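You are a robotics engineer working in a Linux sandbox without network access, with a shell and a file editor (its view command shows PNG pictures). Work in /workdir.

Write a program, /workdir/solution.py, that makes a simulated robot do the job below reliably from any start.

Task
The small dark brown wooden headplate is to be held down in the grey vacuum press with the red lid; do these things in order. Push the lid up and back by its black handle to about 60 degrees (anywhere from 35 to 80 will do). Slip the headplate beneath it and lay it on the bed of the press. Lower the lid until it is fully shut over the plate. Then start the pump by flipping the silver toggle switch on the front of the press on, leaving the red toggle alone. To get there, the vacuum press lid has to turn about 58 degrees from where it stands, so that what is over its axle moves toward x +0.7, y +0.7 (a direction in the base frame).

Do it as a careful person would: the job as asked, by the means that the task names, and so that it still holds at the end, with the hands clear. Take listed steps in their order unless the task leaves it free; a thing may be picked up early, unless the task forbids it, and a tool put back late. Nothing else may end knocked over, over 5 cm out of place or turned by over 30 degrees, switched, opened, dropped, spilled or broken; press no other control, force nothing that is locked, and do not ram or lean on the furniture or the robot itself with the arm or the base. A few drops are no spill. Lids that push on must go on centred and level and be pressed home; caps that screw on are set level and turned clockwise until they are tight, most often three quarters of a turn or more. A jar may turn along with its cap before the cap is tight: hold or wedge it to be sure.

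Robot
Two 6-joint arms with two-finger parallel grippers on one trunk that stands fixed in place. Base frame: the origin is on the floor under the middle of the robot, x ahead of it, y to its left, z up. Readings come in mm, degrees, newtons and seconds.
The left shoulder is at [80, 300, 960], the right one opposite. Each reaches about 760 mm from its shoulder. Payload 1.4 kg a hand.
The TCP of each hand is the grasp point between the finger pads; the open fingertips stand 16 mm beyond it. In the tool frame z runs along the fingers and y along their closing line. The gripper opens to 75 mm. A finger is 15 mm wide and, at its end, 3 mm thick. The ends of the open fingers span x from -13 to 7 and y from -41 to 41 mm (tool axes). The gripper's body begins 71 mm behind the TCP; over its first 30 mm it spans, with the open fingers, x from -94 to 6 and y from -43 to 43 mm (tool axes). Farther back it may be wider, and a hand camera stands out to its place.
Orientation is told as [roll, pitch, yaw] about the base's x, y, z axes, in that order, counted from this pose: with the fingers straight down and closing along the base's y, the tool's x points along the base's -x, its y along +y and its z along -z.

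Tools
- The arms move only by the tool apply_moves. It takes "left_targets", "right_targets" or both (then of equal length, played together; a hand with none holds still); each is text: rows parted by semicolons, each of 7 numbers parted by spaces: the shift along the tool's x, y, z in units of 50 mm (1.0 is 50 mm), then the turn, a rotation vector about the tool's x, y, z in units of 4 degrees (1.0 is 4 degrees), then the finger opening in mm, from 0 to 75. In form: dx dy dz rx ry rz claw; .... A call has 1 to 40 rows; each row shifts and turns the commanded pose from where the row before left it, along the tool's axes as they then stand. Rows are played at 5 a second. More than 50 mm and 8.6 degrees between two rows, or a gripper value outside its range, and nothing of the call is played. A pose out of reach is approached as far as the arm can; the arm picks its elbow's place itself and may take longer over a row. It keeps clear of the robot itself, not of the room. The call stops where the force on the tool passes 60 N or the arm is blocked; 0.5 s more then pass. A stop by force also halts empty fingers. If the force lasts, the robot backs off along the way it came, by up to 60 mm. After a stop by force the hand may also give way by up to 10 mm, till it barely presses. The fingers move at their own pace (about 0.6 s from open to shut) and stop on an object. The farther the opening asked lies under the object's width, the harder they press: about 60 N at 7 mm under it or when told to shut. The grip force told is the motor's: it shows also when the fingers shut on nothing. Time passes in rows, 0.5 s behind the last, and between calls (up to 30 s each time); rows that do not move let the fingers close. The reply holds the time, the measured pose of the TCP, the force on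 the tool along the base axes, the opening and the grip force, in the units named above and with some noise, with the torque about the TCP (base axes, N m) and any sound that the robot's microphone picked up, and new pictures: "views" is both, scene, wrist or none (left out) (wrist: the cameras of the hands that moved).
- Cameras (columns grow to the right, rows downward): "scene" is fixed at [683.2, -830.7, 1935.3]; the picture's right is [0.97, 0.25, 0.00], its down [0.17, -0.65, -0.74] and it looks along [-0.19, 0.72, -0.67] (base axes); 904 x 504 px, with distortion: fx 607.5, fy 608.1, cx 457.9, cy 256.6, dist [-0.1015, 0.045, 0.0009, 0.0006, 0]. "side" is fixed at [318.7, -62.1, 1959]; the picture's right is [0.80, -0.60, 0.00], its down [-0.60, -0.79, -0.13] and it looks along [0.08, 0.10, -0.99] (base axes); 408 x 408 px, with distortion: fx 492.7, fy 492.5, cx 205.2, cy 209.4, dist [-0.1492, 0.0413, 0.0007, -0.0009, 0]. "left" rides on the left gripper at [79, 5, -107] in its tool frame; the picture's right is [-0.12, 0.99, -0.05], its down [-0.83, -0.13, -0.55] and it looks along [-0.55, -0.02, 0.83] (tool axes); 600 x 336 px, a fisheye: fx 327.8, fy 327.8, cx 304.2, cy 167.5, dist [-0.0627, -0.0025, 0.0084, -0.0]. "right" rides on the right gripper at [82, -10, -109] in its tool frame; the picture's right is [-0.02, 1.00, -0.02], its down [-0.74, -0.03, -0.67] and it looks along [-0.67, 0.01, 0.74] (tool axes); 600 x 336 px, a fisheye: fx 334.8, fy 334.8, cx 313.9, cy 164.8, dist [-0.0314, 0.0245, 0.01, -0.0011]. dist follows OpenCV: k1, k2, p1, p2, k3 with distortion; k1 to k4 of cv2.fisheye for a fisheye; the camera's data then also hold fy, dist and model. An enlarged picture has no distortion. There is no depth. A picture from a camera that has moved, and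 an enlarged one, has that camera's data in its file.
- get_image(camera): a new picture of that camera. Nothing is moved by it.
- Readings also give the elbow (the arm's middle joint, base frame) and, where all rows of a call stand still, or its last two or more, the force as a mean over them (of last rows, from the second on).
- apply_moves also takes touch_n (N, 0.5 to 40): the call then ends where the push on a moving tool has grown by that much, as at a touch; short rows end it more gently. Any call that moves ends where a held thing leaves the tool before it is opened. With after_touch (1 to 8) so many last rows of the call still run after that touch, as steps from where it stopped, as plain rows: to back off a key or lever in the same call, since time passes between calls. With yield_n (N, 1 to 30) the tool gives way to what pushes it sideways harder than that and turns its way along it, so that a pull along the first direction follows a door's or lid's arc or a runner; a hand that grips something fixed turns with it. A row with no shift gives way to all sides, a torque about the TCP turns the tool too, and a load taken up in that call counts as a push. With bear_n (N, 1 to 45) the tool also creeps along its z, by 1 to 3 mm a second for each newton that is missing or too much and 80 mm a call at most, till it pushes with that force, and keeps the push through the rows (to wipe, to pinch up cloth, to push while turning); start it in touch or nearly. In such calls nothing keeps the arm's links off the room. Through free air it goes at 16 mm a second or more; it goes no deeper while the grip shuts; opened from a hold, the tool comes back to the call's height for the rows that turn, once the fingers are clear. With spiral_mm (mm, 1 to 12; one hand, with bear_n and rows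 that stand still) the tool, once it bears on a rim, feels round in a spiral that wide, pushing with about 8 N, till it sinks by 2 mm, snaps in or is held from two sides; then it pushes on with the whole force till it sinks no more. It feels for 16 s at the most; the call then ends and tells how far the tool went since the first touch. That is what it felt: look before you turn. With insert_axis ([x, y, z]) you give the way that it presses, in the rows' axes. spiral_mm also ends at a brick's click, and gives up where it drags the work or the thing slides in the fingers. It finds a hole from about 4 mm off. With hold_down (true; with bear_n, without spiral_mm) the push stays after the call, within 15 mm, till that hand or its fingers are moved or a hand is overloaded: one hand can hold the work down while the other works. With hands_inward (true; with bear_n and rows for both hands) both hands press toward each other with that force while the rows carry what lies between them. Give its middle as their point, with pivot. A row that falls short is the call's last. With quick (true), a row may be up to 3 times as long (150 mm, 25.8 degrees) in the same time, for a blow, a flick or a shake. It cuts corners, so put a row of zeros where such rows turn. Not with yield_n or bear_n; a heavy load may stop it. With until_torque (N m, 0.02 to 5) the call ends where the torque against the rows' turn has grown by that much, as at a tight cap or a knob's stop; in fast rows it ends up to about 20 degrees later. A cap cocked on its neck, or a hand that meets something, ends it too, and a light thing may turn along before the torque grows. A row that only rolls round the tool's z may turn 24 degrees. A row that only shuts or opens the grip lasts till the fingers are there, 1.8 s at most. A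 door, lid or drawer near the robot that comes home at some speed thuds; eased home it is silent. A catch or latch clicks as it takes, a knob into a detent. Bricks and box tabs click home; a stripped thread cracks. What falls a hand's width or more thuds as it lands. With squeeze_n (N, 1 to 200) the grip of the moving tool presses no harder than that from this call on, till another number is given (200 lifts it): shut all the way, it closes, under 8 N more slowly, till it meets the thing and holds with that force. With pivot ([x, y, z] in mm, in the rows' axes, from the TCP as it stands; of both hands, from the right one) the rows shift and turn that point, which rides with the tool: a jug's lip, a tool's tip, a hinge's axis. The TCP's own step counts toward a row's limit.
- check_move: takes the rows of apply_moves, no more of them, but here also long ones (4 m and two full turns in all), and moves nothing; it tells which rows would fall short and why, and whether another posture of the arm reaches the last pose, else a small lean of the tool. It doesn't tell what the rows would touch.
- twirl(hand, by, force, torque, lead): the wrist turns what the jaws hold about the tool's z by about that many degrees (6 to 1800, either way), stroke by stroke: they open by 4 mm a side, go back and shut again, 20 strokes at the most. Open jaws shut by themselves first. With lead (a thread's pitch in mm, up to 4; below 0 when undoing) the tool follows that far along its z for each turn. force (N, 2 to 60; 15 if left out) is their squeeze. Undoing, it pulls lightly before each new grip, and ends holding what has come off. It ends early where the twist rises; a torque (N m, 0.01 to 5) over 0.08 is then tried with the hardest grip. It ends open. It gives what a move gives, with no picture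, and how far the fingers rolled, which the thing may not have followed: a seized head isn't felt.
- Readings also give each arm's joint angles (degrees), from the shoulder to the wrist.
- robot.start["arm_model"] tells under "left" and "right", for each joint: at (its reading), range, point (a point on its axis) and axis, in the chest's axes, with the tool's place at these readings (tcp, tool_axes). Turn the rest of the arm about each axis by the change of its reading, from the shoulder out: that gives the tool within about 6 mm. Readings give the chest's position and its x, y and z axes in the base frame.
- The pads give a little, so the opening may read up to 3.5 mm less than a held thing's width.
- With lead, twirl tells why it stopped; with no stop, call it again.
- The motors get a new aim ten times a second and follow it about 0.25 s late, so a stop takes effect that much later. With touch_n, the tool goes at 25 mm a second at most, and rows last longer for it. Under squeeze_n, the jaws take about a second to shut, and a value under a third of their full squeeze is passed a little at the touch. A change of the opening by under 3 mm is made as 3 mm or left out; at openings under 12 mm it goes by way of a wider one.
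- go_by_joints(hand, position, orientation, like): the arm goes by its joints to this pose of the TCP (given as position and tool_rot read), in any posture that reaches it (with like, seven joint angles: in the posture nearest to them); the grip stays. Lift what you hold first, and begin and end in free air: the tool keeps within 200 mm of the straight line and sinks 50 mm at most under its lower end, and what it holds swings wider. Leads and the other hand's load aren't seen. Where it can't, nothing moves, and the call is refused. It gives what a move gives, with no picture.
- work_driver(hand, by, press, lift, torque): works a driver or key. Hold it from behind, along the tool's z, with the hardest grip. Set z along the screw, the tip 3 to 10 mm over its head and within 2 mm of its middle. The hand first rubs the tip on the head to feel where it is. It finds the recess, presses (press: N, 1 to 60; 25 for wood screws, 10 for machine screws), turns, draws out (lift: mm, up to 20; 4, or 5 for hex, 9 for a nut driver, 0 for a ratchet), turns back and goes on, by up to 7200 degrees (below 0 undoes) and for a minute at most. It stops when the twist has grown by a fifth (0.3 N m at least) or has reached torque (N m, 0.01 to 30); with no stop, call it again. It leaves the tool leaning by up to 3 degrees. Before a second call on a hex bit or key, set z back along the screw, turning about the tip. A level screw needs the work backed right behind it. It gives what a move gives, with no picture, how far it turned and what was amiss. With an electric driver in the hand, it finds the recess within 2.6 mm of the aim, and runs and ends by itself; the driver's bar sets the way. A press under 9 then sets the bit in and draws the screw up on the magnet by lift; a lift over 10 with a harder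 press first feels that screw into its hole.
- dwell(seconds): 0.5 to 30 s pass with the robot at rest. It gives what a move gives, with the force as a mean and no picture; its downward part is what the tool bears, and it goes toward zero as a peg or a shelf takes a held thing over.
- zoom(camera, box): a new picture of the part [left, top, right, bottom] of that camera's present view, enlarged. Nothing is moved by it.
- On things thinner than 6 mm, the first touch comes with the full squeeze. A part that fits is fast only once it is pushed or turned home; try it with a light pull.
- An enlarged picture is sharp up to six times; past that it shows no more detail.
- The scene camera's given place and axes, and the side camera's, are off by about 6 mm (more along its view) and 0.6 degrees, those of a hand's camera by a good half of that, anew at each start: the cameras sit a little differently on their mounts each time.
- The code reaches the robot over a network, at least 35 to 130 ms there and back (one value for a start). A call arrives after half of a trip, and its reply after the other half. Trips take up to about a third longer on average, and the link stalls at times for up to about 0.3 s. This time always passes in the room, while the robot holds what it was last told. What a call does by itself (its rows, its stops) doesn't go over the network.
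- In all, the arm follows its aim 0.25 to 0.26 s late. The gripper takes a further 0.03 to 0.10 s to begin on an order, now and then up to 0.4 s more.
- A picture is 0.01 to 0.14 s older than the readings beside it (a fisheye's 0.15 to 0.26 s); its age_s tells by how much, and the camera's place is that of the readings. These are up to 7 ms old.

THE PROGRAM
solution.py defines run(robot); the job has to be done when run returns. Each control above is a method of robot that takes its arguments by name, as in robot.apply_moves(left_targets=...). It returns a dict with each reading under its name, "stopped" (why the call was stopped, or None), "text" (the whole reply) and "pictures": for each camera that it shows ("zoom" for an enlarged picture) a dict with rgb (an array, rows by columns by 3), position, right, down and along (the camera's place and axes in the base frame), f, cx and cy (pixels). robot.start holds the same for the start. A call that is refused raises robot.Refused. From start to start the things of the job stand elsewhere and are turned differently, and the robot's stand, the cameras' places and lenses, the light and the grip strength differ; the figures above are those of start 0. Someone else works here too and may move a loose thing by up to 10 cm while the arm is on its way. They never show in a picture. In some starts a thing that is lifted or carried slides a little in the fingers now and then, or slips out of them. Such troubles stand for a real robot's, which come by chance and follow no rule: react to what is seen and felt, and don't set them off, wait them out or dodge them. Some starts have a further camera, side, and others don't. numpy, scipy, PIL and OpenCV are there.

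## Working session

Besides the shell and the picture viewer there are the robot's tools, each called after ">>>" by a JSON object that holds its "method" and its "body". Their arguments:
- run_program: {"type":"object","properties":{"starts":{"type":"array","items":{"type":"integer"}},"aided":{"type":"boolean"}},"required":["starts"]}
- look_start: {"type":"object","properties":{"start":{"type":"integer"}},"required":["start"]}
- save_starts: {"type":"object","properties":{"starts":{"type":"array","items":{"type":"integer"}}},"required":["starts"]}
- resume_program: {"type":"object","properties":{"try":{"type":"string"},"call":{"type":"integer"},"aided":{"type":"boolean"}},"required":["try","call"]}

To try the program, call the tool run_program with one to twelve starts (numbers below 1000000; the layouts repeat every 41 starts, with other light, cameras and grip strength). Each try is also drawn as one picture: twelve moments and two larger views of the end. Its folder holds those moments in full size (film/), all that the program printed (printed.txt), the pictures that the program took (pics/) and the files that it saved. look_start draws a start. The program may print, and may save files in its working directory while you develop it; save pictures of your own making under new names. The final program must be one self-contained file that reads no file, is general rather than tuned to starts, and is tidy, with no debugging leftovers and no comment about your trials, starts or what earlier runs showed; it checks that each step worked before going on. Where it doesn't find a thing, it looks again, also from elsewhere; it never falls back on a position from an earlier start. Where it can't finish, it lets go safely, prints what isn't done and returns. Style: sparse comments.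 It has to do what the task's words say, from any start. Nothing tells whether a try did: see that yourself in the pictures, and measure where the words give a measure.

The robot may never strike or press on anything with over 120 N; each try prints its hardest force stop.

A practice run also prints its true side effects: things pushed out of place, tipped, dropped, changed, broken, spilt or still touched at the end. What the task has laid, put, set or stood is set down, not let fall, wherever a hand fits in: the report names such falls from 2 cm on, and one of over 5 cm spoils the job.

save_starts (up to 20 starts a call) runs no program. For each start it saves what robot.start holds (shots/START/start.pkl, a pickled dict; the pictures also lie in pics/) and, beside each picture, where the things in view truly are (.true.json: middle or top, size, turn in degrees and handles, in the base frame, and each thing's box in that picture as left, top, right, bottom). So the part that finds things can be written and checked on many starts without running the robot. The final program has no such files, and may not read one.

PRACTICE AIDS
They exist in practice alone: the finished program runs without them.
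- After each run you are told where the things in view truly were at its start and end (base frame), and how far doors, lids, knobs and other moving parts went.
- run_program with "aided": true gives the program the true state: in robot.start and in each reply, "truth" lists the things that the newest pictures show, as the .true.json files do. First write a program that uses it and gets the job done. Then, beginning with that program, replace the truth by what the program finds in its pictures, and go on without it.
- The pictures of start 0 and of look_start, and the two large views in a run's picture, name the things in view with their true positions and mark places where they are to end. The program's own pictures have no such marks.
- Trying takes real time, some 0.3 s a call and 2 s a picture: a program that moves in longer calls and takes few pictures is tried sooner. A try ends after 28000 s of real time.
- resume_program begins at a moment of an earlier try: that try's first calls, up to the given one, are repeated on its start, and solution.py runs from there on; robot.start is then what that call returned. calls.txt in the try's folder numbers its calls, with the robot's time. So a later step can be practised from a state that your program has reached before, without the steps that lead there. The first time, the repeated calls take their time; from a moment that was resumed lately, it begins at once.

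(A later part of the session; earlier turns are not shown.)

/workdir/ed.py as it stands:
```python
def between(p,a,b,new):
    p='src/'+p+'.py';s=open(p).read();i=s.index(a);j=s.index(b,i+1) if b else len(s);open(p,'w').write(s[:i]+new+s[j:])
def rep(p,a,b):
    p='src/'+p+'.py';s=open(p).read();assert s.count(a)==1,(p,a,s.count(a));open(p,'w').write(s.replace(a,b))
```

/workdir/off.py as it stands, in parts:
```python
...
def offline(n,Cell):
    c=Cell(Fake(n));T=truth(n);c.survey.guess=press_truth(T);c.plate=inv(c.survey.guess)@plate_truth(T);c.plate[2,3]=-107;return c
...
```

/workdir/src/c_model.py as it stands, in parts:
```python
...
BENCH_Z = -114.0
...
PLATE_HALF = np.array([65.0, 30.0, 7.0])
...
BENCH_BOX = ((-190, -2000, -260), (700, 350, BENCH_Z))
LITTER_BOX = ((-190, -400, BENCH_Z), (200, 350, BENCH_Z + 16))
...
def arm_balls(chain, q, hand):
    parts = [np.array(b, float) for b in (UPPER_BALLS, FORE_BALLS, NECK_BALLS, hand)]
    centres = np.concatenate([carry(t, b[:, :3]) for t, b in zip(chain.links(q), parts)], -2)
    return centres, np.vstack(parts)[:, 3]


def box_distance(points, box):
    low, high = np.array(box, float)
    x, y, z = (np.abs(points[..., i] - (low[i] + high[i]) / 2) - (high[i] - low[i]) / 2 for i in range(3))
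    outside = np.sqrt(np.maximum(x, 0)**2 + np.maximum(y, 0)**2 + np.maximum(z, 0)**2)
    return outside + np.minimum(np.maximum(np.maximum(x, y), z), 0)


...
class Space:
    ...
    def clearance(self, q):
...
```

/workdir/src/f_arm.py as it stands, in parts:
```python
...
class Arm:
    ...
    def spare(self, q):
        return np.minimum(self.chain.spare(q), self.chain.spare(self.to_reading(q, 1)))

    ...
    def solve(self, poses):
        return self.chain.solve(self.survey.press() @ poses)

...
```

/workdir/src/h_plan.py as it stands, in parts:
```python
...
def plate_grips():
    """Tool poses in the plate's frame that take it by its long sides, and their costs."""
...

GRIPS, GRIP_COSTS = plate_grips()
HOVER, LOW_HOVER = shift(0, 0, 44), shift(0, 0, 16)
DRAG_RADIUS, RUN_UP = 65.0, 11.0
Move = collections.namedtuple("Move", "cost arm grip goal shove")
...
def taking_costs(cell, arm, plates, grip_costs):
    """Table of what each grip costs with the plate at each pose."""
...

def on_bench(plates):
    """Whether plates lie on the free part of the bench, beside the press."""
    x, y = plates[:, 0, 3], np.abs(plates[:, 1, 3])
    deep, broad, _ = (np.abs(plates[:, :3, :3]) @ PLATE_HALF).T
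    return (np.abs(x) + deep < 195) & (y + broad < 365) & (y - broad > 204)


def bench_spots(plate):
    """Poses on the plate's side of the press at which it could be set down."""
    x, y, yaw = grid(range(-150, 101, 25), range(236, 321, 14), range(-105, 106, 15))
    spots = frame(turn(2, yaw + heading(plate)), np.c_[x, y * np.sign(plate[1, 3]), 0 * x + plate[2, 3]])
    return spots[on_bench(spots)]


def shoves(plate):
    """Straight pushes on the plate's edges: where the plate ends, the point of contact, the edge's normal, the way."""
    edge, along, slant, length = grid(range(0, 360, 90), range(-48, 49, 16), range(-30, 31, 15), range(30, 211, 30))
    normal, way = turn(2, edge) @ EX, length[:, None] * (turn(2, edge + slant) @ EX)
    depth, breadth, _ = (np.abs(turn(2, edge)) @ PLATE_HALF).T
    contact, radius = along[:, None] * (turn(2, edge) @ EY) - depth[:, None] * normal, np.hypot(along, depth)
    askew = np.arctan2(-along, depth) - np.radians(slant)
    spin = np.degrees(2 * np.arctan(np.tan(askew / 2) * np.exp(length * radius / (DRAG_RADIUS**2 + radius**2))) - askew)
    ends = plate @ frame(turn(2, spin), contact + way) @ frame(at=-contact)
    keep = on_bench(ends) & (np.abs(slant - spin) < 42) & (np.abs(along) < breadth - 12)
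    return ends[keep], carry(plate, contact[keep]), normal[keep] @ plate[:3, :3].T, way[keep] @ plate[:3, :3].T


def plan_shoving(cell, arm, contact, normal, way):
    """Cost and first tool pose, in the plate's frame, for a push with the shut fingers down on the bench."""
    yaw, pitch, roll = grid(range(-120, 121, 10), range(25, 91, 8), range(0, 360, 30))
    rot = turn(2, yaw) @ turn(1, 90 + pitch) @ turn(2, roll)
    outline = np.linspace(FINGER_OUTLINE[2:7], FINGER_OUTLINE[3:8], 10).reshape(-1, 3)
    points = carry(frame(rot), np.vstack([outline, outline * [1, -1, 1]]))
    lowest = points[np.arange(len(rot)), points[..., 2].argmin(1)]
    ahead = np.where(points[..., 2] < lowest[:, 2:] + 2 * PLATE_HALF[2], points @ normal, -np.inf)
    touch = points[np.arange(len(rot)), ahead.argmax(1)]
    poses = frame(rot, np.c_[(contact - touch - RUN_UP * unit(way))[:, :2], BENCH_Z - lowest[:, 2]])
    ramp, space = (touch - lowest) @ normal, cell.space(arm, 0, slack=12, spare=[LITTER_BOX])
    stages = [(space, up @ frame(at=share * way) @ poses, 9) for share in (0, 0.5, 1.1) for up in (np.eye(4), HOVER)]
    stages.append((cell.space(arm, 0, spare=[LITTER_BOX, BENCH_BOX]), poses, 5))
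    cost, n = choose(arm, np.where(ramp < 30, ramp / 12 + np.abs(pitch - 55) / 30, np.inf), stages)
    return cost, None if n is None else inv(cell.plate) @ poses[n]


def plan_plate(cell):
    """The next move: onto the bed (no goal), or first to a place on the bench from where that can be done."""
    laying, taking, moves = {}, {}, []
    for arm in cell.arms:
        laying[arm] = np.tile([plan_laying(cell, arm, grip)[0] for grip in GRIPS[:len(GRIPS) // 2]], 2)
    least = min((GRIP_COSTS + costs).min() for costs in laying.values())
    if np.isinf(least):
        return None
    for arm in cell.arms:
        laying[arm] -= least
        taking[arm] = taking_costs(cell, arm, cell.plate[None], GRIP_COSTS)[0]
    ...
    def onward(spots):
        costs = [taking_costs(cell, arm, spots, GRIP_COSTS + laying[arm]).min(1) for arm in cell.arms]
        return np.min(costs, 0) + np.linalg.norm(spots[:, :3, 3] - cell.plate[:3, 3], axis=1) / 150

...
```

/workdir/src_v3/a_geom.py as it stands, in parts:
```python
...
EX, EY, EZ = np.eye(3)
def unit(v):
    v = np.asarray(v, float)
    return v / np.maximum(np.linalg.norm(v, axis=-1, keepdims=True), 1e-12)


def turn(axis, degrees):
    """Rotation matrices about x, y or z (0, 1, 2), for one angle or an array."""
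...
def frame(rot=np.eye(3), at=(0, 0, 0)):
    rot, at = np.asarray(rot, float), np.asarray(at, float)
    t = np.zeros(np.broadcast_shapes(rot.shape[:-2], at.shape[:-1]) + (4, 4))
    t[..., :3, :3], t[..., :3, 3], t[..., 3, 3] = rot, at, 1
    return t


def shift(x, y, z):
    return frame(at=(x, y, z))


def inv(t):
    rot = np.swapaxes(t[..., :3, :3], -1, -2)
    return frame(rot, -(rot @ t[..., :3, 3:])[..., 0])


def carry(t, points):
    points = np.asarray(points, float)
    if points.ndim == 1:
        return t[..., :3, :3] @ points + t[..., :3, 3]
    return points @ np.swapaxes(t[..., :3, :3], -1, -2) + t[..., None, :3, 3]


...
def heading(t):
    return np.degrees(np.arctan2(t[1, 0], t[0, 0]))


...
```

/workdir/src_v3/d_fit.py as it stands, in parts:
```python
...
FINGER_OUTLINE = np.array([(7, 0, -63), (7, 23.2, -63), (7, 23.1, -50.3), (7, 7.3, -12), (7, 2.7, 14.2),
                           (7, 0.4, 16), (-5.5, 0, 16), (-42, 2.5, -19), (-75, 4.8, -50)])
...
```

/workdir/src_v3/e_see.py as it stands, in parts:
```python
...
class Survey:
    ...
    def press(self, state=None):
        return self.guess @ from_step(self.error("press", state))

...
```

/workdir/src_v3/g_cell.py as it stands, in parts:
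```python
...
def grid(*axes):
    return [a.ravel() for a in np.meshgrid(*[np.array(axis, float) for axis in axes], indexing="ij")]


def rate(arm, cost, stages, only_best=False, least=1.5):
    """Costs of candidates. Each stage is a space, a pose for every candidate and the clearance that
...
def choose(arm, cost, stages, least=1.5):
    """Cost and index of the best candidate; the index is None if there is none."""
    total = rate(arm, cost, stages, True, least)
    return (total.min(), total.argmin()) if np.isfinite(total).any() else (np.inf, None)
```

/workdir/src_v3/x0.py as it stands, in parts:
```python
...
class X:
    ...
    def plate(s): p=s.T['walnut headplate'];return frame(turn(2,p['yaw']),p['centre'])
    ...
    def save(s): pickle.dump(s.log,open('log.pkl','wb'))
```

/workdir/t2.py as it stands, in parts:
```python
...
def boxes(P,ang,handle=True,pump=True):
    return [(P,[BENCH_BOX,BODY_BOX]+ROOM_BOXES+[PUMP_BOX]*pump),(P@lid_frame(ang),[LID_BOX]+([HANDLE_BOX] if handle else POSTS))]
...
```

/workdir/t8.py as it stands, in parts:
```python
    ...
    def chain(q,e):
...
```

```bash
cd /workdir && cat off.py t46.py lg ed.py t27.py; grep -n "def plan_sliding" -A32 src_v3/h_plan.py; grep -n "def slide" -A22 src_v3/i_job.py; sed -n '/^def plan_plate/,$p' src_v3/h_plan.py; ls runs | tail -30
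```

```text
from dev import *
import time
class Fake:
    def __init__(s,n): s.start=start(n)
def offline(n,Cell):
    c=Cell(Fake(n));T=truth(n);c.survey.guess=press_truth(T);c.plate=inv(c.survey.guess)@plate_truth(T);c.plate[2,3]=-107;return c
def restore(n,Cell,path):
    c=Cell(Fake(n%41));j,s,A=pickle.load(open(path,'rb'));c.__dict__.update(j);c.survey.__dict__.update(s)
    for a,d in zip(c.arms,A): a.__dict__.update(d)
    return c
from off import *
from h_plan import *
import h_plan
np.set_printoptions(precision=1,suppress=True,linewidth=200)
for s in (8,28):
    c=offline(s,Cell);c.lid=40 if s==8 else 53
    spots,contacts,normals,ways=shoves(c.plate)
    nearer=np.min([taking_costs(c,arm,spots,GRIP_COSTS).min(1) for arm in c.arms],0)
    print(s,len(spots),np.isfinite(nearer).sum())
    arm=c.arms[s==28]
    def ch(arm,cost,stages,*a):
        ok=np.isfinite(cost);o=[ok.sum()]
        for sp,p,need in stages: q=arm.solve(p);ok&=(arm.spare(q)>1.5)&sp.regular(q)
        o+=[ok.sum(),'|']
        for sp,p,need in stages:
            if ok.any(): o+=[(sp.clearance(arm.solve(p[ok]))-need).max().round()]
        print('   ',*o);return np.inf,None
    h_plan.choose=ch
    for n in np.argsort(nearer)[:8]:
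        print(nearer[n].round(1),spots[n,:2,3],round(heading(spots[n])),contacts[n],normals[n],ways[n],end='');plan_shoving(c,arm,contacts[n],normals[n],ways[n])
#!/bin/bash
# usage: lg run start [from] [count]
grep -v "   fit \|TEXT \['stops so far[^']*'\]" runs/$1_start$2/dbg.txt | sed -e "s/array//g; s/the commanded pose is now the measured one//; s/  */ /g; s/\[ /[/g; s/ \]/]/g" | awk -v a=${3:-0} '$1>=a' | cut -c1-${W:-170} | head -${4:-200}
def between(p,a,b,new):
    p='src/'+p+'.py';s=open(p).read();i=s.index(a);j=s.index(b,i+1) if b else len(s);open(p,'w').write(s[:i]+new+s[j:])
def rep(p,a,b):
    p='src/'+p+'.py';s=open(p).read();assert s.count(a)==1,(p,a,s.count(a));open(p,'w').write(s.replace(a,b))
import re,sys,glob,numpy as np
# tangential force and lag against lid angle
for f in sorted(glob.glob(f'runs/{sys.argv[1]}_*/dbg.txt')):
    mode=None;out={}
    for l in open(f):
        m=re.search(r'(OPEN_LID|SHUT_LID|LOAD_PLATE|START_PUMP)',l)
        if m: mode=m.group(1)
        if 'push' in l and mode in('OPEN_LID','SHUT_LID'):
            v=[np.array(x.split(),float) for x in re.findall(r'\[([-\d\. ]+)\]',l)[:3]]
            a=float(re.search(r'lid (-?[\d.]+)',l).group(1));t=np.array([np.sin(np.radians(a+10)),0,np.cos(np.radians(a+10))])
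            out.setdefault(mode,[]).append('%.0f:%.1f/%.0f'%(a,v[0]@t,v[2]@t))
        if 'thud' in l: out.setdefault(mode,[]).append('THUD')
    for k in out:
        if k[:4] in sys.argv[2:]: print(f[9:-8],k[:4],*out[k])
140:def plan_sliding(cell, arm, goal):
141-    """Cost and tool pose, in the plate's frame, for sliding the plate to goal under the shut fingertips."""
142-    along, yaw, pitch, roll = grid((-40, -20, 0, 20, 40), range(-120, 121, 10), range(25, 91, 8), range(0, 360, 30))
143-    rot = turn(2, yaw) @ turn(1, 90 + pitch) @ turn(2, roll)
144-    tips = carry(frame(rot), [(x, y, 15.5) for x in (-5.5, 7) for y in (-2, 2)])
145-    lowest = tips[np.arange(len(tips)), tips[..., 2].argmin(1)]
146-    poses = frame(rot, carry(cell.plate, np.c_[along, 0 * along, 0 * along + PLATE_HALF[2]]) - lowest)
147-    space = cell.space(arm, 0, slack=14, spare=[LITTER_BOX])
148-    way = goal[:3, 3] - cell.plate[:3, 3]
149-    stages = [(space, up @ frame(at=share * way) @ poses, 14) for share in (0, 0.5, 1) for up in (np.eye(4), HOVER)]
150-    cost, n = choose(arm, np.abs(along) / 30 + np.abs(pitch - 55) / 30, stages)
151-    return cost, None if n is None else inv(cell.plate) @ poses[n]
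152-
153-
154-def plan_plate(cell):
155-    """The next move: onto the bed (no goal), or first to a place on the bench from where that can be done."""
156-    laying, taking, moves = {}, {}, []
157-    for arm in cell.arms:
158-        laying[arm] = np.tile([plan_laying(cell, arm, grip)[0] for grip in GRIPS[:len(GRIPS) // 2]], 2)
159-    least = min((GRIP_COSTS + costs).min() for costs in laying.values())
160-    if np.isinf(least):
161-        return None
162-    for arm in cell.arms:
163-        laying[arm] -= least
164-        taking[arm] = taking_costs(cell, arm, cell.plate[None], GRIP_COSTS)[0]
165-        total = taking[arm] + laying[arm]
166-        moves.append(Move(total.min(), arm, GRIPS[total.argmin()], None, False))
167-
168-    def onward(spots):
169-        costs = [taking_costs(cell, arm, spots, GRIP_COSTS + laying[arm]).min(1) for arm in cell.arms]
170-        return np.min(costs, 0) + np.linalg.norm(spots[:, :3, 3] - cell.plate[:3, 3], axis=1) / 150
171-
172-    if min(move.cost for move in moves) > 7:
192:    def slide(self, arm, pose, goal):
193-        arm.settle(shift(0, 0, 5) @ pose)
194-        arm.line(pose)
195-        arm.push(arm.solve(pose), -6 * EZ)
196-        way = np.multiply.outer(np.linspace(0, 1, 60), goal[:3, 3] - self.plate[:3, 3])
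197-        arm.drive(frame(at=way) @ pose, 15 * EZ, 20, 14, bearing=-6 * EZ)
198-        arm.let_go()
199-        return False
200-
201-    def check_load(self, arm):
202-        """Sees whether the plate is still held, and how it sits in the fingers."""
203-        view, press_pose = self.hand_view(arm)
204-        if not arm.holds_plate():
205-            raise Setback("the headplate slipped out of the fingers")
206-        press, doubt = press_pose(self.survey.state), np.array([5, 0.7, 3, 1.5, 5, 1])
207-        poses = {"press": press, "lid": press @ lid_frame(self.lid)}
208-        fit = Fit(view, [PLATE_SOLID], FIXTURES,
209-                  lambda p: {**poses, "plate": inv(arm.lens()) @ arm.load @ from_step(p * doubt)}, 6)
210-        if fit.share > 0.5 and fit.found.sum() > 12:
211-            arm.load = arm.load @ from_step(fit.p * doubt)
212-
213-    def carry_to(self, arm, pose):
214-        """Carries the plate level and, if there is such a way, low over the bench."""
def plan_plate(cell):
    """The next move: onto the bed (no goal), or first to a place on the bench from where that can be done."""
    laying, taking, moves = {}, {}, []
    for arm in cell.arms:
        laying[arm] = np.tile([plan_laying(cell, arm, grip)[0] for grip in GRIPS[:len(GRIPS) // 2]], 2)
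    least = min((GRIP_COSTS + costs).min() for costs in laying.values())
    if np.isinf(least):
        return None
    for arm in cell.arms:
        laying[arm] -= least
        taking[arm] = taking_costs(cell, arm, cell.plate[None], GRIP_COSTS)[0]
        total = taking[arm] + laying[arm]
        moves.append(Move(total.min(), arm, GRIPS[total.argmin()], None, False))

    def onward(spots):
        costs = [taking_costs(cell, arm, spots, GRIP_COSTS + laying[arm]).min(1) for arm in cell.arms]
        return np.min(costs, 0) + np.linalg.norm(spots[:, :3, 3] - cell.plate[:3, 3], axis=1) / 150

    if min(move.cost for move in moves) > 7:
        spots = bench_spots(cell.plate, range(-105, 106, 15))
        later = onward(spots)
        spots, later = spots[np.argsort(later)[:60]], np.sort(later)[:60]
        for arm in cell.arms:
            total = taking_costs(cell, arm, spots, taking[arm]) + later[:, None]
            spot, grip = np.unravel_index(total.argmin(), total.shape)
            moves.append(Move(total.min() + 6, arm, GRIPS[grip], spots[spot], False))
    if min(move.cost for move in moves) > 14:
        spots = bench_spots(cell.plate, [0])
        nearer = np.min([taking_costs(cell, arm, spots, GRIP_COSTS).min(1) for arm in cell.arms], 0) + 11
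        later = np.minimum(onward(spots), nearer)
        later[np.linalg.norm(spots[:, :3, 3] - cell.plate[:3, 3], axis=1) < 25] = np.inf
        for spot, arm in itertools.product(np.argsort(later)[:3], cell.arms):
            cost, pose = plan_sliding(cell, arm, spots[spot])
            moves.append(Move(cost + later[spot] + 11, arm, pose, spots[spot], True))
    best = min(moves, key=lambda move: move.cost)
    return best if np.isfinite(best.cost) else None
013_start18
013_start22
013_start24
013_start28
013_start3
013_start4
013_start8
014_start8
015_start25
015_start3
016_start8
017_start25
017_start8
018_start17
018_start20
018_start23
018_start28
018_start4
018_start8
019_start10
019_start45
019_start49
019_start6
019_start8
019_start9
020_start9
021_start10
021_start133
021_start51
021_start92
```

```bash
cd /workdir && cat t18.py; cat src/y4.py; ls shots/8 shots/8/pics
```

```text
from off import *
from h_plan import *
LID={4:40,8:40,20:49,23:49,24:49,1:49}
for s in map(int,sys.argv[1:]):
    c=offline(s,Cell);o=[s];c.lid=LID.get(s,53)
    for i in range(4):
        t=time.time();m=plan_plate(c)
        if m is None: o+=['NONE'];break
        o+=['|',round(m.cost,1),m.arm.hand[0],'shove' if m.shove is not None else 'lean %.0f'%np.degrees(np.arccos(-m.grip[2,2])),'t%.1f'%(time.time()-t)]
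        if m.goal is None: o+=[(plan_laying(c,m.arm,m.grip)[1]@inv(m.grip))[:3,3].round()];break
        o+=[(m.goal-c.plate)[:2,3].round(),round(heading(inv(c.plate)@m.goal))];c.plate=m.goal
    print(*o,flush=True)
def _run(robot):
    job=Job(robot);job.find_press();job.survey_lid();job.raise_hands();job.find_plate()
    arm=min(job.arms,key=lambda a:np.linalg.norm(carry(job.survey.press(),job.plate[:3,3])-a.chain.base));job.calibrate(arm)
    def pl():
        p=_S['T']['walnut headplate'];return inv(_S['P'])@frame(turn(2,p['yaw']),p['centre'])
    def find(gap,rolls,pitches,way):
        yaw, pitch, roll = grid(range(-120, 121, 10), pitches, rolls)
        rot = turn(2, yaw) @ turn(1, 90 + pitch) @ turn(2, roll)
        tips = carry(frame(rot), [(x, y, 15.5) for x in (-5.5, 7) for y in (-2, 2)])
        lowest = tips[np.arange(len(tips)), tips[..., 2].argmin(1)]
        poses = frame(rot, carry(job.plate, (0,0,7)) - lowest)
        space = job.space(arm, 0, slack=14, spare=[LITTER_BOX])
        stages = [(space, up @ frame(at=share * way) @ poses, 10) for share in (0, 1) for up in (np.eye(4), HOVER)]
        cost, n = choose(arm, 0*yaw, stages)
        return None if n is None else poses[n]
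    k=0
    for rolls,pitches,N in (((0,),(41,45,49),6),((30,-30),(41,),6),((30,-30),(41,),15),((10,-10),(41,45),6),((60,-60),(35,41),6),((90,-90),(35,41),6),((30,-30),(57,),6),((90,-90),(65,),6),((0,),(80,),6)):
      try:
        job.look('side',(0,120,-50),290);job.plate=was=flat(pl());way=np.array([-25.,0,0])*(1 if was[0,3]>-10 else -1)
        pose=find(0,rolls,pitches,way)
        if pose is None: print(rolls,pitches,'none');continue
        job.go(arm,HOVER@pose,0);arm.settle(HOVER@pose,3);job.look(arm)
        arm.way_out = HOVER[:3, 3] @ pose[:3, :3]
        arm.settle(shift(0, 0, 5) @ pose);arm.line(pose);arm.push(arm.solve(pose), -N * EZ);a=arm.here()
        arm.drive(frame(at=np.linspace(0,way,30)) @ pose, 15 * EZ, 20, 25, bearing=-N * EZ);b=arm.here();F=np.array(arm.read('ft_force'))@job.survey.press()[:3,:3]
        arm.let_go();job.look(arm);job.look('side',(0,120,-50),290)
        print(rolls,pitches,N,'up',pose[2,:3],'finger',(b-a)[:2,3],'plate',(pl()-was)[:2,3],'F',F)
      except Setback as e: print(e);job.back_off()
shots/8:
pics
start.pkl

shots/8/pics:
000_left.json
000_left.png
000_left.true.json
000_right.json
000_right.png
000_right.true.json
000_scene.json
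000_scene.png
000_scene.true.json
000_side.json
000_side.png
000_side.true.json
```

```bash
cd /workdir && export OMP_NUM_THREADS=1 && cat > t47.py <<'E'
from off import *
from h_plan import *
np.set_printoptions(precision=0,suppress=True,linewidth=200)
for s in range(30):
    c=offline(s,Cell);P=c.survey.press();p=(P@c.plate)
    print(s,'press',P[:3,3],round(heading(P)),'plate(press)',c.plate[:2,3],round(heading(c.plate))%180,'base',p[:3,3],'dist',[round(np.linalg.norm((p[:3,3]-a.chain.base)[:2])) for a in c.arms])
E
python t47.py; python - <<'E'
from PIL import Image
ims=[Image.open(f'/workdir/shots/{s}/pics/000_side.png').resize((612,612)) for s in (8,28)]
m=Image.new('RGB',(1224,612));[m.paste(i,(612*k,0)) for k,i in enumerate(ims)];m.save('/workdir/v/a.png')
E
```

```text
0 press [634.  40. 971.] 42 plate(press) [-74. 272.] 125 base [398. 194. 864.] dist [355, 599]
1 press [698. 205. 967.] 43 plate(press) [ 13. 249.] 13 base [538. 396. 860.] dist [488, 844]
2 press [ 596. -138.  967.] 6 plate(press) [-115.  273.] 128 base [453. 121. 860.] dist [432, 576]
3 press [656. 325. 966.] 52 plate(press) [ 52. 269.] 140 base [476. 532. 859.] dist [476, 930]
4 press [770.   2. 970.] 39 plate(press) [ 92. 275.] 79 base [668. 274. 863.] dist [608, 836]
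5 press [382. 663. 972.] 90 plate(press) [ 41. 296.] 39 base [ 86. 705. 865.] dist [406, 1005]
6 press [636. 384. 982.] 88 plate(press) [124. 271.] 69 base [370. 518. 875.] dist [379, 875]
7 press [ 657. -132.  965.] 3 plate(press) [-88. 322.] 31 base [551. 184. 858.] dist [504, 689]
8 press [809. 293. 973.] 46 plate(press) [111. 272.] 69 base [690. 562. 866.] dist [682, 1067]
9 press [ 660. -340.  977.] 3 plate(press) [-78. 278.] 158 base [567. -66. 870.] dist [625, 558]
10 press [ 597. -381.  981.] -7 plate(press) [ 13. 254.] 6 base [ 639. -130.  874.] dist [721, 603]
11 press [ 627. -308.  983.] 6 plate(press) [-100.  270.] 98 base [500. -50. 876.] dist [562, 506]
12 press [ 610. -380.  980.] -5 plate(press) [-24. 280.] 7 base [611. -99. 873.] dist [680, 587]
13 press [ 568. -535.  983.] -45 plate(press) [-38. 261.] 175 base [ 725. -323.  876.] dist [911, 666]
14 press [ 659. -418.  977.] -3 plate(press) [ 33. 289.] 8 base [ 706. -130.  870.] dist [776, 668]
15 press [530. 563. 982.] 90 plate(press) [  6. 269.] 95 base [261. 570. 875.] dist [337, 893]
16 press [621. 328. 970.] 45 plate(press) [ 35. 299.] 23 base [434. 564. 863.] dist [458, 942]
17 press [ 608. -342.  975.] -2 plate(press) [ -3. 276.] 69 base [615. -66. 868.] dist [665, 602]
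18 press [ 633. -376.  972.] 2 plate(press) [-25. 267.] 85 base [ 599. -110.  865.] dist [677, 572]
19 press [631.  85. 974.] 40 plate(press) [ 25. 269.] 37 base [479. 308. 867.] dist [419, 739]
20 press [ 728. -267.  969.] 4 plate(press) [-81. 294.] 8 base [627.  20. 862.] dist [632, 651]
21 press [ 635. -379.  971.] -2 plate(press) [-27. 263.] 153 base [ 619. -115.  864.] dist [696, 589]
22 press [ 628. -328.  974.] 1 plate(press) [ 29. 276.] 82 base [652. -51. 867.] dist [688, 642]
23 press [ 696. -200.  978.] 6 plate(press) [ 16. 312.] 8 base [677. 112. 871.] dist [645, 742]
24 press [736. 271. 974.] 50 plate(press) [-124.  285.] 163 base [438. 359. 867.] dist [383, 760]
25 press [ 544. -242.  976.] 7 plate(press) [-49. 281.] 133 base [461.  31. 869.] dist [483, 520]
26 press [ 661. -351.  970.] 1 plate(press) [-96. 264.] 138 base [560. -89. 863.] dist [633, 543]
27 press [ 596. -161.  966.] 6 plate(press) [103. 278.] 143 base [671. 126. 859.] dist [635, 745]
28 press [ 649. -356.  970.] -1 plate(press) [ 87. 289.] 57 base [742. -69. 863.] dist [775, 720]
29 press [619.  45. 975.] 46 plate(press) [-78. 267.] 40 base [373. 176. 868.] dist [337, 570]
```

View /workdir/v/a.png

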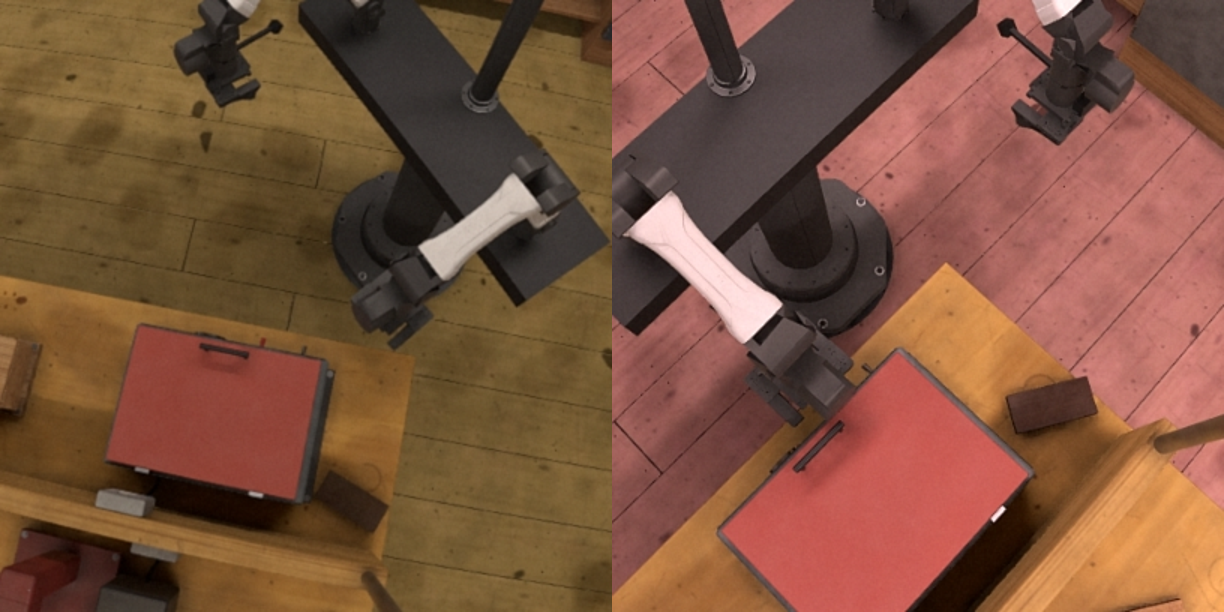

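```bash
cd /workdir && export OMP_NUM_THREADS=1 && python t46.py; cat > t48.py <<'E'
from off import *
from h_plan import *
np.set_printoptions(precision=0,suppress=True,linewidth=200)
for s in map(int,sys.argv[1:]):
    c=offline(s,Cell);c.lid=40 if s==8 else 53
    arm=min(c.arms,key=lambda a:np.linalg.norm(carry(c.survey.press(),c.plate[:3,3])-a.chain.base))
    print(s,arm.hand,arm.chain.upper,arm.chain.fore,arm.chain.neck,arm.chain.hand,arm.chain.out,arm.chain.base,arm.chain.low,arm.chain.high,carry(c.plate,[(x,y,0) for x in(-65,65) for y in (-30,30)]))
    yaw, pitch, roll = grid(range(-120, 121, 10), range(20, 91, 5), range(0, 360, 15))
    rot = turn(2, yaw) @ turn(1, 90 + pitch) @ turn(2, roll)
    tips = carry(frame(rot), [(x, y, 15.5) for x in (-5.5, 7) for y in (-2, 2)])
    lowest = tips[np.arange(len(tips)), tips[..., 2].argmin(1)]
    space = c.space(arm, 0, slack=14, spare=[LITTER_BOX])
    print('     ',*['%3d'%y for y in range(360,200,-20)])
    for x in range(180,20,-20):
        o=[]
        for y in range(360,200,-20):
            poses=frame(rot,np.array([x,y,-104])-lowest)
            t=rate(arm,0*yaw,[(space,poses,9),(space,shift(0,0,20)@poses,9)])
            o.append('%3d'%pitch[np.isfinite(t)].max() if np.isfinite(t).any() else '  .')
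        print('%4d '%x,*o)
E
python t48.py 8 28
```

```text
8 51 7
0.2 [-89.5 276.7] 103 [ 145.1  276.6 -107. ] [-0.9  0.4  0. ] [-208.8   22.2    0. ]    2367 2 | -42.0 2.0 -32.0 2.0 -25.0 3.0 18.0
0.3 [-62.3 277. ] 95 [ 145.1  276.6 -107. ] [-0.9  0.4  0. ] [-179.    19.1    0. ]    2367 2 | -42.0 2.0 -34.0 2.0 -25.0 3.0 18.0
0.5 [-34.4 277.1] 89 [ 145.1  276.6 -107. ] [-0.9  0.4  0. ] [-149.2   15.9    0. ]    2367 2 | -42.0 2.0 -35.0 2.0 -26.0 2.0 18.0
1.1 [ 57.4 284.3] 106 [ 156.6  306.5 -107. ] [-0.9  0.4  0. ] [-84.   32.4   0. ]    2367 2 | -25.0 2.0 -25.0 8.0 -19.0 19.0 7.0
1.1 [ 43.5 286.8] 101 [ 150.8  291.5 -107. ] [-0.9  0.4  0. ] [-84.   32.4   0. ]    2367 2 | -39.0 2.0 -25.0 3.0 -25.0 11.0 13.0
2.1 [ 30.7 293.8] 88 [ 145.1  276.6 -107. ] [-0.9  0.4  0. ] [-84.   32.4   0. ]    2367 3 | -42.0 2.0 -30.0 2.0 -25.0 6.0 19.0
2.9 [ -5.9 276.9] 83 [ 145.1  276.6 -107. ] [-0.9  0.4  0. ] [-119.3   12.7    0. ]    2367 2 | -42.0 2.0 -37.0 2.0 -29.0 2.0 18.0
inf [130.6 293.9] 73 [  73.   217.6 -107. ] [0.4 0.9 0. ] [23.3 18.8  0. ]    2406 98 | 0.0 19.0 2.0 28.0 2.0 39.0 -2.0
28 43 2
1.4 [-76.1 273. ] -83 [ 129.9  299.2 -107. ] [-0.8  0.5  0. ] [-179.8    9.     0. ]    2361 0 |
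3.9 [-51.6 276.3] -93 [ 129.9  299.2 -107. ] [-0.8  0.5  0. ] [-149.8    7.5    0. ]    2361 0 |
inf [100.8 277.1] -110 [  36.   264.6 -107. ] [ 0.8 -0.5  0. ] [ 20.1 -22.2   0. ]    2481 166 | 3.0 37.0 2.0 25.0 2.0 17.0 61.0
inf [106.5 282.2] -111 [  36.   264.6 -107. ] [ 0.8 -0.5  0. ] [ 25.2 -16.3   0. ]    2481 154 | 3.0 34.0 2.0 26.0 2.0 19.0 59.0
inf [132.5 286.8] -102 [  36.   264.6 -107. ] [ 0.8 -0.5  0. ] [ 57.1 -18.4   0. ]    2481 87 | 2.0 16.0 2.0 10.0 -6.0 7.0 47.0
inf [151.5 285. ] -90 [  36.   264.6 -107. ] [ 0.8 -0.5  0. ] [ 85.7 -27.6   0. ]    2481 33 | -3.0 16.0 -13.0 2.0 -18.0 -5.0 8.0
inf [123.2 275.1] -98 [  36.   264.6 -107. ] [ 0.8 -0.5  0. ] [ 50.4 -32.6   0. ]    2481 106 | 2.0 34.0 -2.0 18.0 -3.0 7.0 59.0
inf [111.1 287.7] -113 [  36.   264.6 -107. ] [ 0.8 -0.5  0. ] [28.6 -9.2  0. ]    2481 144 | 2.0 32.0 2.0 27.0 2.0 22.0 56.0
8 left 264.00736732144424 252.2485282414944 74.05907596850976 [ 44.   0. 166.] 20.000249998437518 [ 60. 300. 960.] [-173.  -88.    2.  -88.  -88. -118.] [148. 118. 175.  88.  88. 118.] [[ 116.  201. -107.]
 [  60.  223. -107.]
 [ 163.  322. -107.]
 [ 107.  344. -107.]]
      360 340 320 300 280 260 240 220
 180   40  40  40  35  35  30  30   .
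 160   45  45  45  40  40  35  35  30
 140   50  50  50  45  45  45  40  35
 120   55  55  55  50  50  45  45  40
 100   60  60  55  55  55  50  50  40
  80   65  65  60  60  60  55  55  50
  60   70  70  65  65  60  60  55  55
  40   75  70  70  70  65  65  60  55
28 right 263.9462066406715 252.23944972981533 73.99864622665625 [ 44.   0. 166.] 20.00024999843751 [  60. -300.  960.] [-148.  -88.    2.  -88.  -88. -118.] [173. 118. 175.  88.  88. 118.] [[  97.  359. -107.]
 [ 148.  327. -107.]
 [  27.  250. -107.]
 [  77.  218. -107.]]
      360 340 320 300 280 260 240 220
 180    .   .   .   .   .   .   .   .
 160    .   .   .   .   .   .   .   .
 140    .   .   .   .   .   .   .   .
 120    .   .  25  30   .   .   .   .
 100   25  30  30  35  35  25   .   .
  80   35  35  40  40  40  30   .   .
  60   40  45  45  45  45  35  25   .
  40   45  45  50  50  50  50  50   .
```

```bash
cd /workdir && cat runs/021_start*/printed.txt | cut -c1-150 | head -60
```

```text
(0,) (41, 45, 49) 6 up [-0.7  0.  -0.7] finger [-24.9   0.5] plate [-8.2  1.1] F [ 5.2 -0.1  9.2]
(30, -30) (41,) 6 up [-0.7 -0.4 -0.7] finger [-22.3  -1.7] plate [0. 0.] F [ 1.3 -1.5  5. ]
(30, -30) (41,) 15 up [-0.7 -0.4 -0.7] finger [-23.9  -0.8] plate [-1.  -0.1] F [ 4.1  0.4 17. ]
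(10, -10) (41, 45) 6 up [-0.7 -0.1 -0.7] finger [-24.8   1.2] plate [-14.   -0.6] F [ 1.5 -2.4  7.8]
(60, -60) (35, 41) 6 up [-0.4 -0.7 -0.6] finger [-22.1  -0.7] plate [0. 0.] F [5.5 3.  3.1]
(90, -90) (35, 41) 6 up [-0.  -0.8 -0.6] finger [-24.   -3.5] plate [0. 0.] F [2.5 0.2 4.7]
(30, -30) (57,) none
(90, -90) (65,) none
(0,) (80,) none
the right hand slipped off
(30, -30) (41,) 6 up [-0.7 -0.4 -0.7] finger [28.   3.1] plate [0. 0.] F [-7.2 -7.1  3.6]
(30, -30) (41,) 15 up [-0.7 -0.4 -0.7] finger [25.5 -0. ] plate [1.  0.1] F [-4.9 -2.6 13.7]
(10, -10) (41, 45) 6 up [-0.7 -0.1 -0.7] finger [24.  -0.6] plate [0. 0.] F [-3.9 -3.3  4.7]
(60, -60) (35, 41) 6 up [-0.4 -0.7 -0.6] finger [26.7  3. ] plate [1.  0.1] F [0.1 1.3 4.7]
(90, -90) (35, 41) 6 up [-0.  -0.8 -0.6] finger [24.8  1. ] plate [1.  0.1] F [-6.3 -4.5  5.6]
(30, -30) (57,) 6 up [-0.5 -0.3 -0.8] finger [26.5 -0.8] plate [25.1  0.8] F [-8.2 -1.7  4.1]
(90, -90) (65,) none
(0,) (80,) none
(0,) (41, 45, 49) 6 up [-0.7  0.  -0.7] finger [-22.6   6.7] plate [0. 0.] F [6.8 2.3 6.8]
(30, -30) (41,) 6 up [-0.7 -0.4 -0.7] finger [-26.5   0.8] plate [0. 0.] F [3.  1.5 7.7]
(30, -30) (41,) 15 up [-0.7 -0.4 -0.7] finger [-22.5   1.9] plate [0. 0.] F [ 4.  -0.6 15.8]
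(10, -10) (41, 45) 6 up [-0.7 -0.1 -0.7] finger [-26.6   0. ] plate [-19.   -1.1] F [3.5 1.3 6. ]
(60, -60) (35, 41) 6 up [-0.4 -0.7 -0.6] finger [-27.4  -1.7] plate [-23.9  -2.7] F [5.2 3.1 7.5]
(90, -90) (35, 41) none
(30, -30) (57,) none
(90, -90) (65,) none
(0,) (80,) none
(0,) (41, 45, 49) 6 up [-0.7  0.  -0.7] finger [-24.1   4.4] plate [-58.6  11.6] F [ 1.1 -0.2  7. ]
(30, -30) (41,) 6 up [-0.7  0.4 -0.7] finger [25.3  4.3] plate [0. 0.] F [-4.7 -3.   5.9]
(30, -30) (41,) 15 up [-0.7  0.4 -0.7] finger [26.5  2.8] plate [0. 0.] F [-4.  -1.1 13.8]
(10, -10) (41, 45) 6 up [-0.7  0.1 -0.7] finger [24.7  1.2] plate [3.  0.3] F [-4.6 -2.3  4.9]
(60, -60) (35, 41) 6 up [-0.4 -0.7 -0.6] finger [25.6 -0.3] plate [-1.  -0.1] F [-5.4 -3.8  5.3]
(90, -90) (35, 41) 6 up [-0.  -0.8 -0.6] finger [24.8  0.6] plate [1.  0.1] F [-5.9 -2.8  6.6]
(30, -30) (57,) 6 up [-0.5  0.3 -0.8] finger [25.9  2.9] plate [23.7  3.6] F [-8.9 -2.2  5.5]
(90, -90) (65,) none
(0,) (80,) none
```

```bash
cd /workdir && export OMP_NUM_THREADS=1 && cat > e1.py <<'E'
from ed import *
between('h_plan','def on_bench','def bench_spots','''def on_bench(plates, overhang=15):
    """Whether plates lie on the free part of the bench, beside the press."""
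    x, y, edge = plates[:, 0, 3], np.abs(plates[:, 1, 3]), BENCH_BOX[1][1]
    deep, broad, _ = (np.abs(plates[:, :3, :3]) @ PLATE_HALF).T
    return (np.abs(x) + deep < 195) & (y + broad < edge + overhang) & (y < edge - 28) & (y - broad > 204)


''')
between('h_plan','def shoves','def plan_plate','''def shoves(plate):
    """Straight strokes of a fingertip against the plate's edges or, with no normal, on its top, where they end short
    of the edge even if the plate stays behind. Tells where the plate ends, the point of contact, normal and way."""
    edge, along, slant, length = grid(range(0, 360, 90), range(-51, 52, 17), range(-30, 31, 15), (25, 45, 70, 110, 160))
    normal, way = turn(2, edge) @ EX, length[:, None] * (turn(2, edge + slant) @ EX)
    depth, breadth, _ = (np.abs(turn(2, edge)) @ PLATE_HALF).T
    contact = along[:, None] * (turn(2, edge) @ EY) - depth[:, None] * normal
    pushes = np.stack([contact, normal, way], 1)[np.abs(along) < breadth - 12]
    x, y, course = grid(range(-45, 46, 15), (-12, 0, 12), range(10, 360, 20))
    contact, way = np.c_[x, y, 0 * x], turn(2, course) @ EX
    way *= np.min(((PLATE_HALF - 11) * np.sign(way) - contact)[:, :2] / way[:, :2], 1, keepdims=True)
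    contact, normal, way = np.vstack([pushes, np.stack([contact, 0 * way, way], 1)]).swapaxes(0, 1)
    radius, length = np.linalg.norm([contact, way], axis=2)
    askew = np.arctan2(np.cross(contact, way)[:, 2], -(contact * way).sum(1))
    growth = np.exp(length * radius / (DRAG_RADIUS**2 + radius**2))
    spin = turn(2, np.degrees(2 * np.arctan(growth * np.tan(askew / 2)) - askew))
    ends = plate @ frame(spin, contact + way) @ frame(at=-contact)
    keep = on_bench(ends, 45) & (np.abs(np.cross((spin @ normal[..., None])[..., 0], unit(way))[:, 2]) < 0.67)
    return ends[keep], carry(plate, contact[keep]), normal[keep] @ plate[:3, :3].T, way[keep] @ plate[:3, :3].T


def plan_shoving(cell, arm, contact, normal, way):
    """Cost and first tool pose, in the plate's frame, for a stroke with the shut fingers. Only steep ones grip a top."""
    rows = np.arange(len(POKES))
    lowest = POKE_OUTLINES[rows, POKE_OUTLINES[..., 2].argmin(1)]
    pitch, touch = np.degrees(np.arcsin(-POKES[:, 2, 2])), lowest
    cost, height = np.clip((56 - pitch) / 1.5, 0, 12) + 2, BENCH_Z + 2 * PLATE_HALF[2]
    if normal.any():
        ahead = np.where(POKE_OUTLINES[..., 2] < lowest[:, 2:] + HOOK, POKE_OUTLINES @ normal, -np.inf)
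        touch = POKE_OUTLINES[rows, ahead.argmax(1)] + RUN_UP * unit(way)
        cost, height = ((touch - lowest) @ normal / 16)**2 + np.abs(pitch - 55) / 30, height - HOOK
    poses = frame(POKES, np.c_[(contact - touch)[:, :2], height - lowest[:, 2]])
    space = cell.space(arm, 0, slack=12, spare=[LITTER_BOX])
    stages = [(space, frame(at=at) @ poses, 9) for at in (28 * EZ, 0 * EZ, way / 2, 1.1 * way, way + 44 * EZ)]
    stages.append((cell.space(arm, 0, spare=[LITTER_BOX, BENCH_BOX]), poses, 4))
    cost, n = choose(arm, cost, stages)
    return cost, None if n is None else inv(cell.plate) @ poses[n]


''')
rep('h_plan','''GRIPS, GRIP_COSTS = plate_grips()
''','''def pokes():
    """Orientations of the tool for a stroke on the bench, and the outline of the shut fingers in each."""
    yaw, pitch, roll = grid(range(-120, 121, 10), (25, 30, 35, 40, 45, 50, 56, 65, 80), range(-150, 181, 30))
    rot = turn(2, yaw) @ turn(1, 90 + pitch) @ turn(2, roll)
    outline = np.linspace(FINGER_OUTLINE[2:7], FINGER_OUTLINE[3:8], 10).reshape(-1, 3)
    return rot, carry(frame(rot), np.vstack([outline, outline * [1, -1, 1]]))


GRIPS, GRIP_COSTS = plate_grips()
POKES, POKE_OUTLINES = pokes()
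''')
rep('h_plan','DRAG_RADIUS, RUN_UP = 65.0, 11.0','DRAG_RADIUS, RUN_UP, HOOK = 65.0, 7.0, 9.0')
between('h_plan','    if min(move.cost for move in moves) > 14:','    best = min(moves','''    if min(move.cost for move in moves) > 14:
        ends, contacts, normals, ways = shoves(cell.plate)
        spots = np.vstack([bench_spots(cell.plate), ends[normals.any(1)]])
        nearer = np.min([taking_costs(cell, arm, spots, GRIP_COSTS).min(1) for arm in cell.arms], 0) + 9
        tips = [poses[:, :2, 3] + k * poses[:, :2, 0] for poses in (ends, spots) for k in (-50, 50)]
        apart = np.linalg.norm(np.hstack(tips[:2])[:, None] - np.hstack(tips[2:]), axis=2)
        later = (np.minimum(onward(spots), nearer) + np.sqrt(apart)).min(1, initial=np.inf)
        later += 3 * np.linalg.norm(np.cross(normals, unit(ways)), axis=1)
        for n, arm in itertools.product(np.argsort(later)[:len(later) // 2], cell.arms):
            if later[n] + 12 < min(move.cost for move in moves):
                cost, pose = plan_shoving(cell, arm, contacts[n], normals[n], ways[n])
                way = ways[n] + RUN_UP * unit(ways[n]) * normals[n].any()
                moves.append(Move(cost + later[n] + 11, arm, pose, ends[n], way))
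''')
E
python e1.py; sed -i "s/'shove' if m.shove is not None/('shove' if m.grip[2,3]+16*m.grip[2,2]<4 else 'DRAG')+' p%.0f %s'%(np.degrees(np.arcsin(-m.grip[2,2])),m.shove[:2].round()) if m.shove is not None/; s/range(4)/range(7)/" t18.py; (python t18.py 8 1 6 10 > o1.txt & python t18.py 28 17 22 > o2.txt; wait); cat o1.txt o2.txt
```

```text
8 | 17.7 l shove p35 [-109.   42.] t7.8 [-79.  18.] 41 | -0.0 l lean 72 t5.4 [-12.  72.  14.]
1 | 17.8 l shove p56 [-114.  -26.] t12.8 [-103.   -3.] -19 | 4.2 l lean 64 t6.9 [0. 0. 7.]
6 | 13.8 l shove p56 [-49.  18.] t16.2 [-42.  16.] 0 | -0.0 l lean 56 t7.8 [-12.  18.   7.]
10 | 15.9 r DRAG p56 [-11.  24.] t15.8 [-9. 15.] -11 | 1.6 r lean 40 t8.7 [-12.   0.   7.]
28 | 30.9 r shove p25 [ 27. -17.] t12.9 [ 11. -12.] -10 | 37.8 r DRAG p25 [-13.  -4.] t11.6 [-13.  -4.] -1 | 36.6 r DRAG p25 [-25.   1.] t12.1 [-24.   1.] -4 | 30.9 r DRAG p50 [-7.  3.] t13.4 [-7.  3.] 0 | 28.5 r DRAG p50 [-9.  1.] t14.5 [-8.  1.] 2 | 25.9 r DRAG p56 [-9.  1.] t14.4 [-9.  1.] 0 | 23.1 r DRAG p56 [-3.  7.] t15.6 [-3.  5.] -3
17 | 16.0 r shove p40 [-109.   42.] t12.1 [-71.  39.] -41 | 0.0 r lean 56 t8.2 [-0.  0.  7.]
22 | 21.3 l DRAG p25 [-116.   17.] t12.1 [-81.   0.] 41 | 6.8 l lean 48 t8.6 [-24.   2.] 45 | 0.0 r lean 56 t8.3 [-0.  0.  7.]
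```

```bash
cd /workdir && export OMP_NUM_THREADS=1 && cat > t49.py <<'E'
from off import *
from h_plan import *
np.set_printoptions(precision=0,suppress=True,linewidth=200)
c=offline(28,Cell);c.lid=53
for arm in c.arms:
  print(arm.hand,range(330,229,-20))
  for x in range(110,-70,-20):
    o=[]
    for y in range(330,229,-20):
        yaw=np.arange(-80,100,10.);sp=frame(turn(2,yaw),[x,y,-107.])
        ok=np.isfinite(taking_costs(c,arm,sp,GRIP_COSTS).min(1))&on_bench(sp@shift(0,0,0),60)
        o.append('%3d..%3d'%(yaw[ok].min(),yaw[ok].max()) if ok.any() else '    .   ')
    print('%4d'%x,*o,sep=' | ')
arm=c.arms[1]
# which ball blocks
low=POKE_OUTLINES[np.arange(len(POKES)),POKE_OUTLINES[...,2].argmin(1)]
for tgt in ((125,275),(110,250),(95,230)):
    poses=frame(POKES,np.array([*tgt,-107])-low);q=arm.solve(poses);ok=arm.spare(q)>0.7
    sp=c.space(arm,0,slack=12,spare=[LITTER_BOX]);cl=sp.clearance(q[ok]);n=cl.argmax();Q=q[ok][n]
    ce,r=arm_balls(arm.chain,Q,sp.hand);L=carry(inv(c.survey.press()),ce)
    print(tgt,ok.sum(),cl.max().round(),Q,poses[ok][n][:3,2]*100)
    for b in sp.boxes[0][1]:
        d=box_distance(L,b)-r
        for i in np.flatnonzero(d<cl.max()+8): print('    ',i,L[i],r[i],b,d[i].round())
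E
python t49.py
```

```text
left range(330, 229, -20)
 110 |     .    | -50..-20 | -40..-30 | -40..-40 |     .    |     .   
  90 |     .    | -50..-20 | -50..-30 | -40..-40 |     .    |     .   
  70 |     .    | -60..-20 | -60..-30 | -40..-30 |     .    |     .   
  50 |     .    | -70..-20 | -70..-30 | -40..-30 |     .    |     .   
  30 |     .    | -70..-20 | -70..-30 | -40..-30 |     .    |     .   
  10 |     .    | -80..-10 | -80..-20 | -40..-30 |     .    |     .   
 -10 |     .    | -80..  0 | -80..-10 | -40..-20 |     .    |     .   
 -30 |     .    | -80.. 90 | -80.. 90 | -40..  0 | -10..-10 |     .   
 -50 |     .    | -80.. 90 | -80.. 90 | -40.. 90 | -10..-10 |     .   
right range(330, 229, -20)
 110 |     .    |     .    |     .    |     .    |     .    |     .   
  90 |     .    |     .    |     .    |     .    |     .    |     .   
  70 |     .    |  20.. 20 |  10.. 10 |   0..  0 |     .    |     .   
  50 |     .    | -30.. 20 |   0.. 20 | -10.. 10 | -10..-10 |     .   
  30 |     .    | -30.. 20 | -10.. 20 | -10.. 10 | -10..-10 |     .   
  10 |     .    | -30.. 30 | -30.. 20 | -40.. 10 | -10..-10 |     .   
 -10 |     .    | -30.. 30 | -40.. 30 | -40.. 20 | -10..-10 |     .   
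 -30 |     .    | -40.. 40 | -40.. 30 | -40.. 20 | -10..-10 |     .   
 -50 |     .    | -40.. 50 | -40.. 40 | -40.. 30 | -10..-10 |     .   
(125, 275) 22 4.0 [ 19.  78.  30.  16.  26. 106.] [ 85. -15. -50.]
     16 [ 23. 205. -87.] 17.0 ((-190, -2000, -260), (700, 350, -114.0)) 10.0
     19 [ 30. 240. -87.] 17.0 ((-190, -2000, -260), (700, 350, -114.0)) 10.0
     22 [ 36. 275. -87.] 17.0 ((-190, -2000, -260), (700, 350, -114.0)) 10.0
     16 [ 23. 205. -87.] 17.0 ((-131, -199, -114.0), (131, 199, -109.0)) 6.0
     16 [ 23. 205. -87.] 17.0 ((-132, -179, -114.0), (130, 179, 0)) 9.0
     17 [ 38. 202. -62.] 17.0 ((-132, -179, -114.0), (130, 179, 0)) 6.0
     18 [ 52. 200. -36.] 17.0 ((-132, -179, -114.0), (130, 179, 0)) 4.0
     25 [ 15. 201. -49.] 18.0 ((-132, -179, -114.0), (130, 179, 0)) 4.0
(110, 250) 75 -5.0 [21. 73. 39. 10. 37. 81.] [ 85. -31. -42.]
     33 [ -1. 364. -99.] 21.0 ((-190, -2000, -260), (700, 350, -114.0)) -0.0
     16 [ 15. 191. -52.] 17.0 ((-132, -179, -114.0), (130, 179, 0)) -5.0
(95, 230) 150 -8.0 [22. 71. 41. 16. 46. 89.] [ 78. -45. -42.]
     33 [  5. 362. -99.] 21.0 ((-190, -2000, -260), (700, 350, -114.0)) -2.0
     16 [ -9. 188. -52.] 17.0 ((-132, -179, -114.0), (130, 179, 0)) -8.0
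     17 [  7. 195. -29.] 17.0 ((-132, -179, -114.0), (130, 179, 0)) -1.0
     61 [ 11. 174. -51.] -1.0 ((-132, -179, -114.0), (130, 179, 0)) -4.0
```

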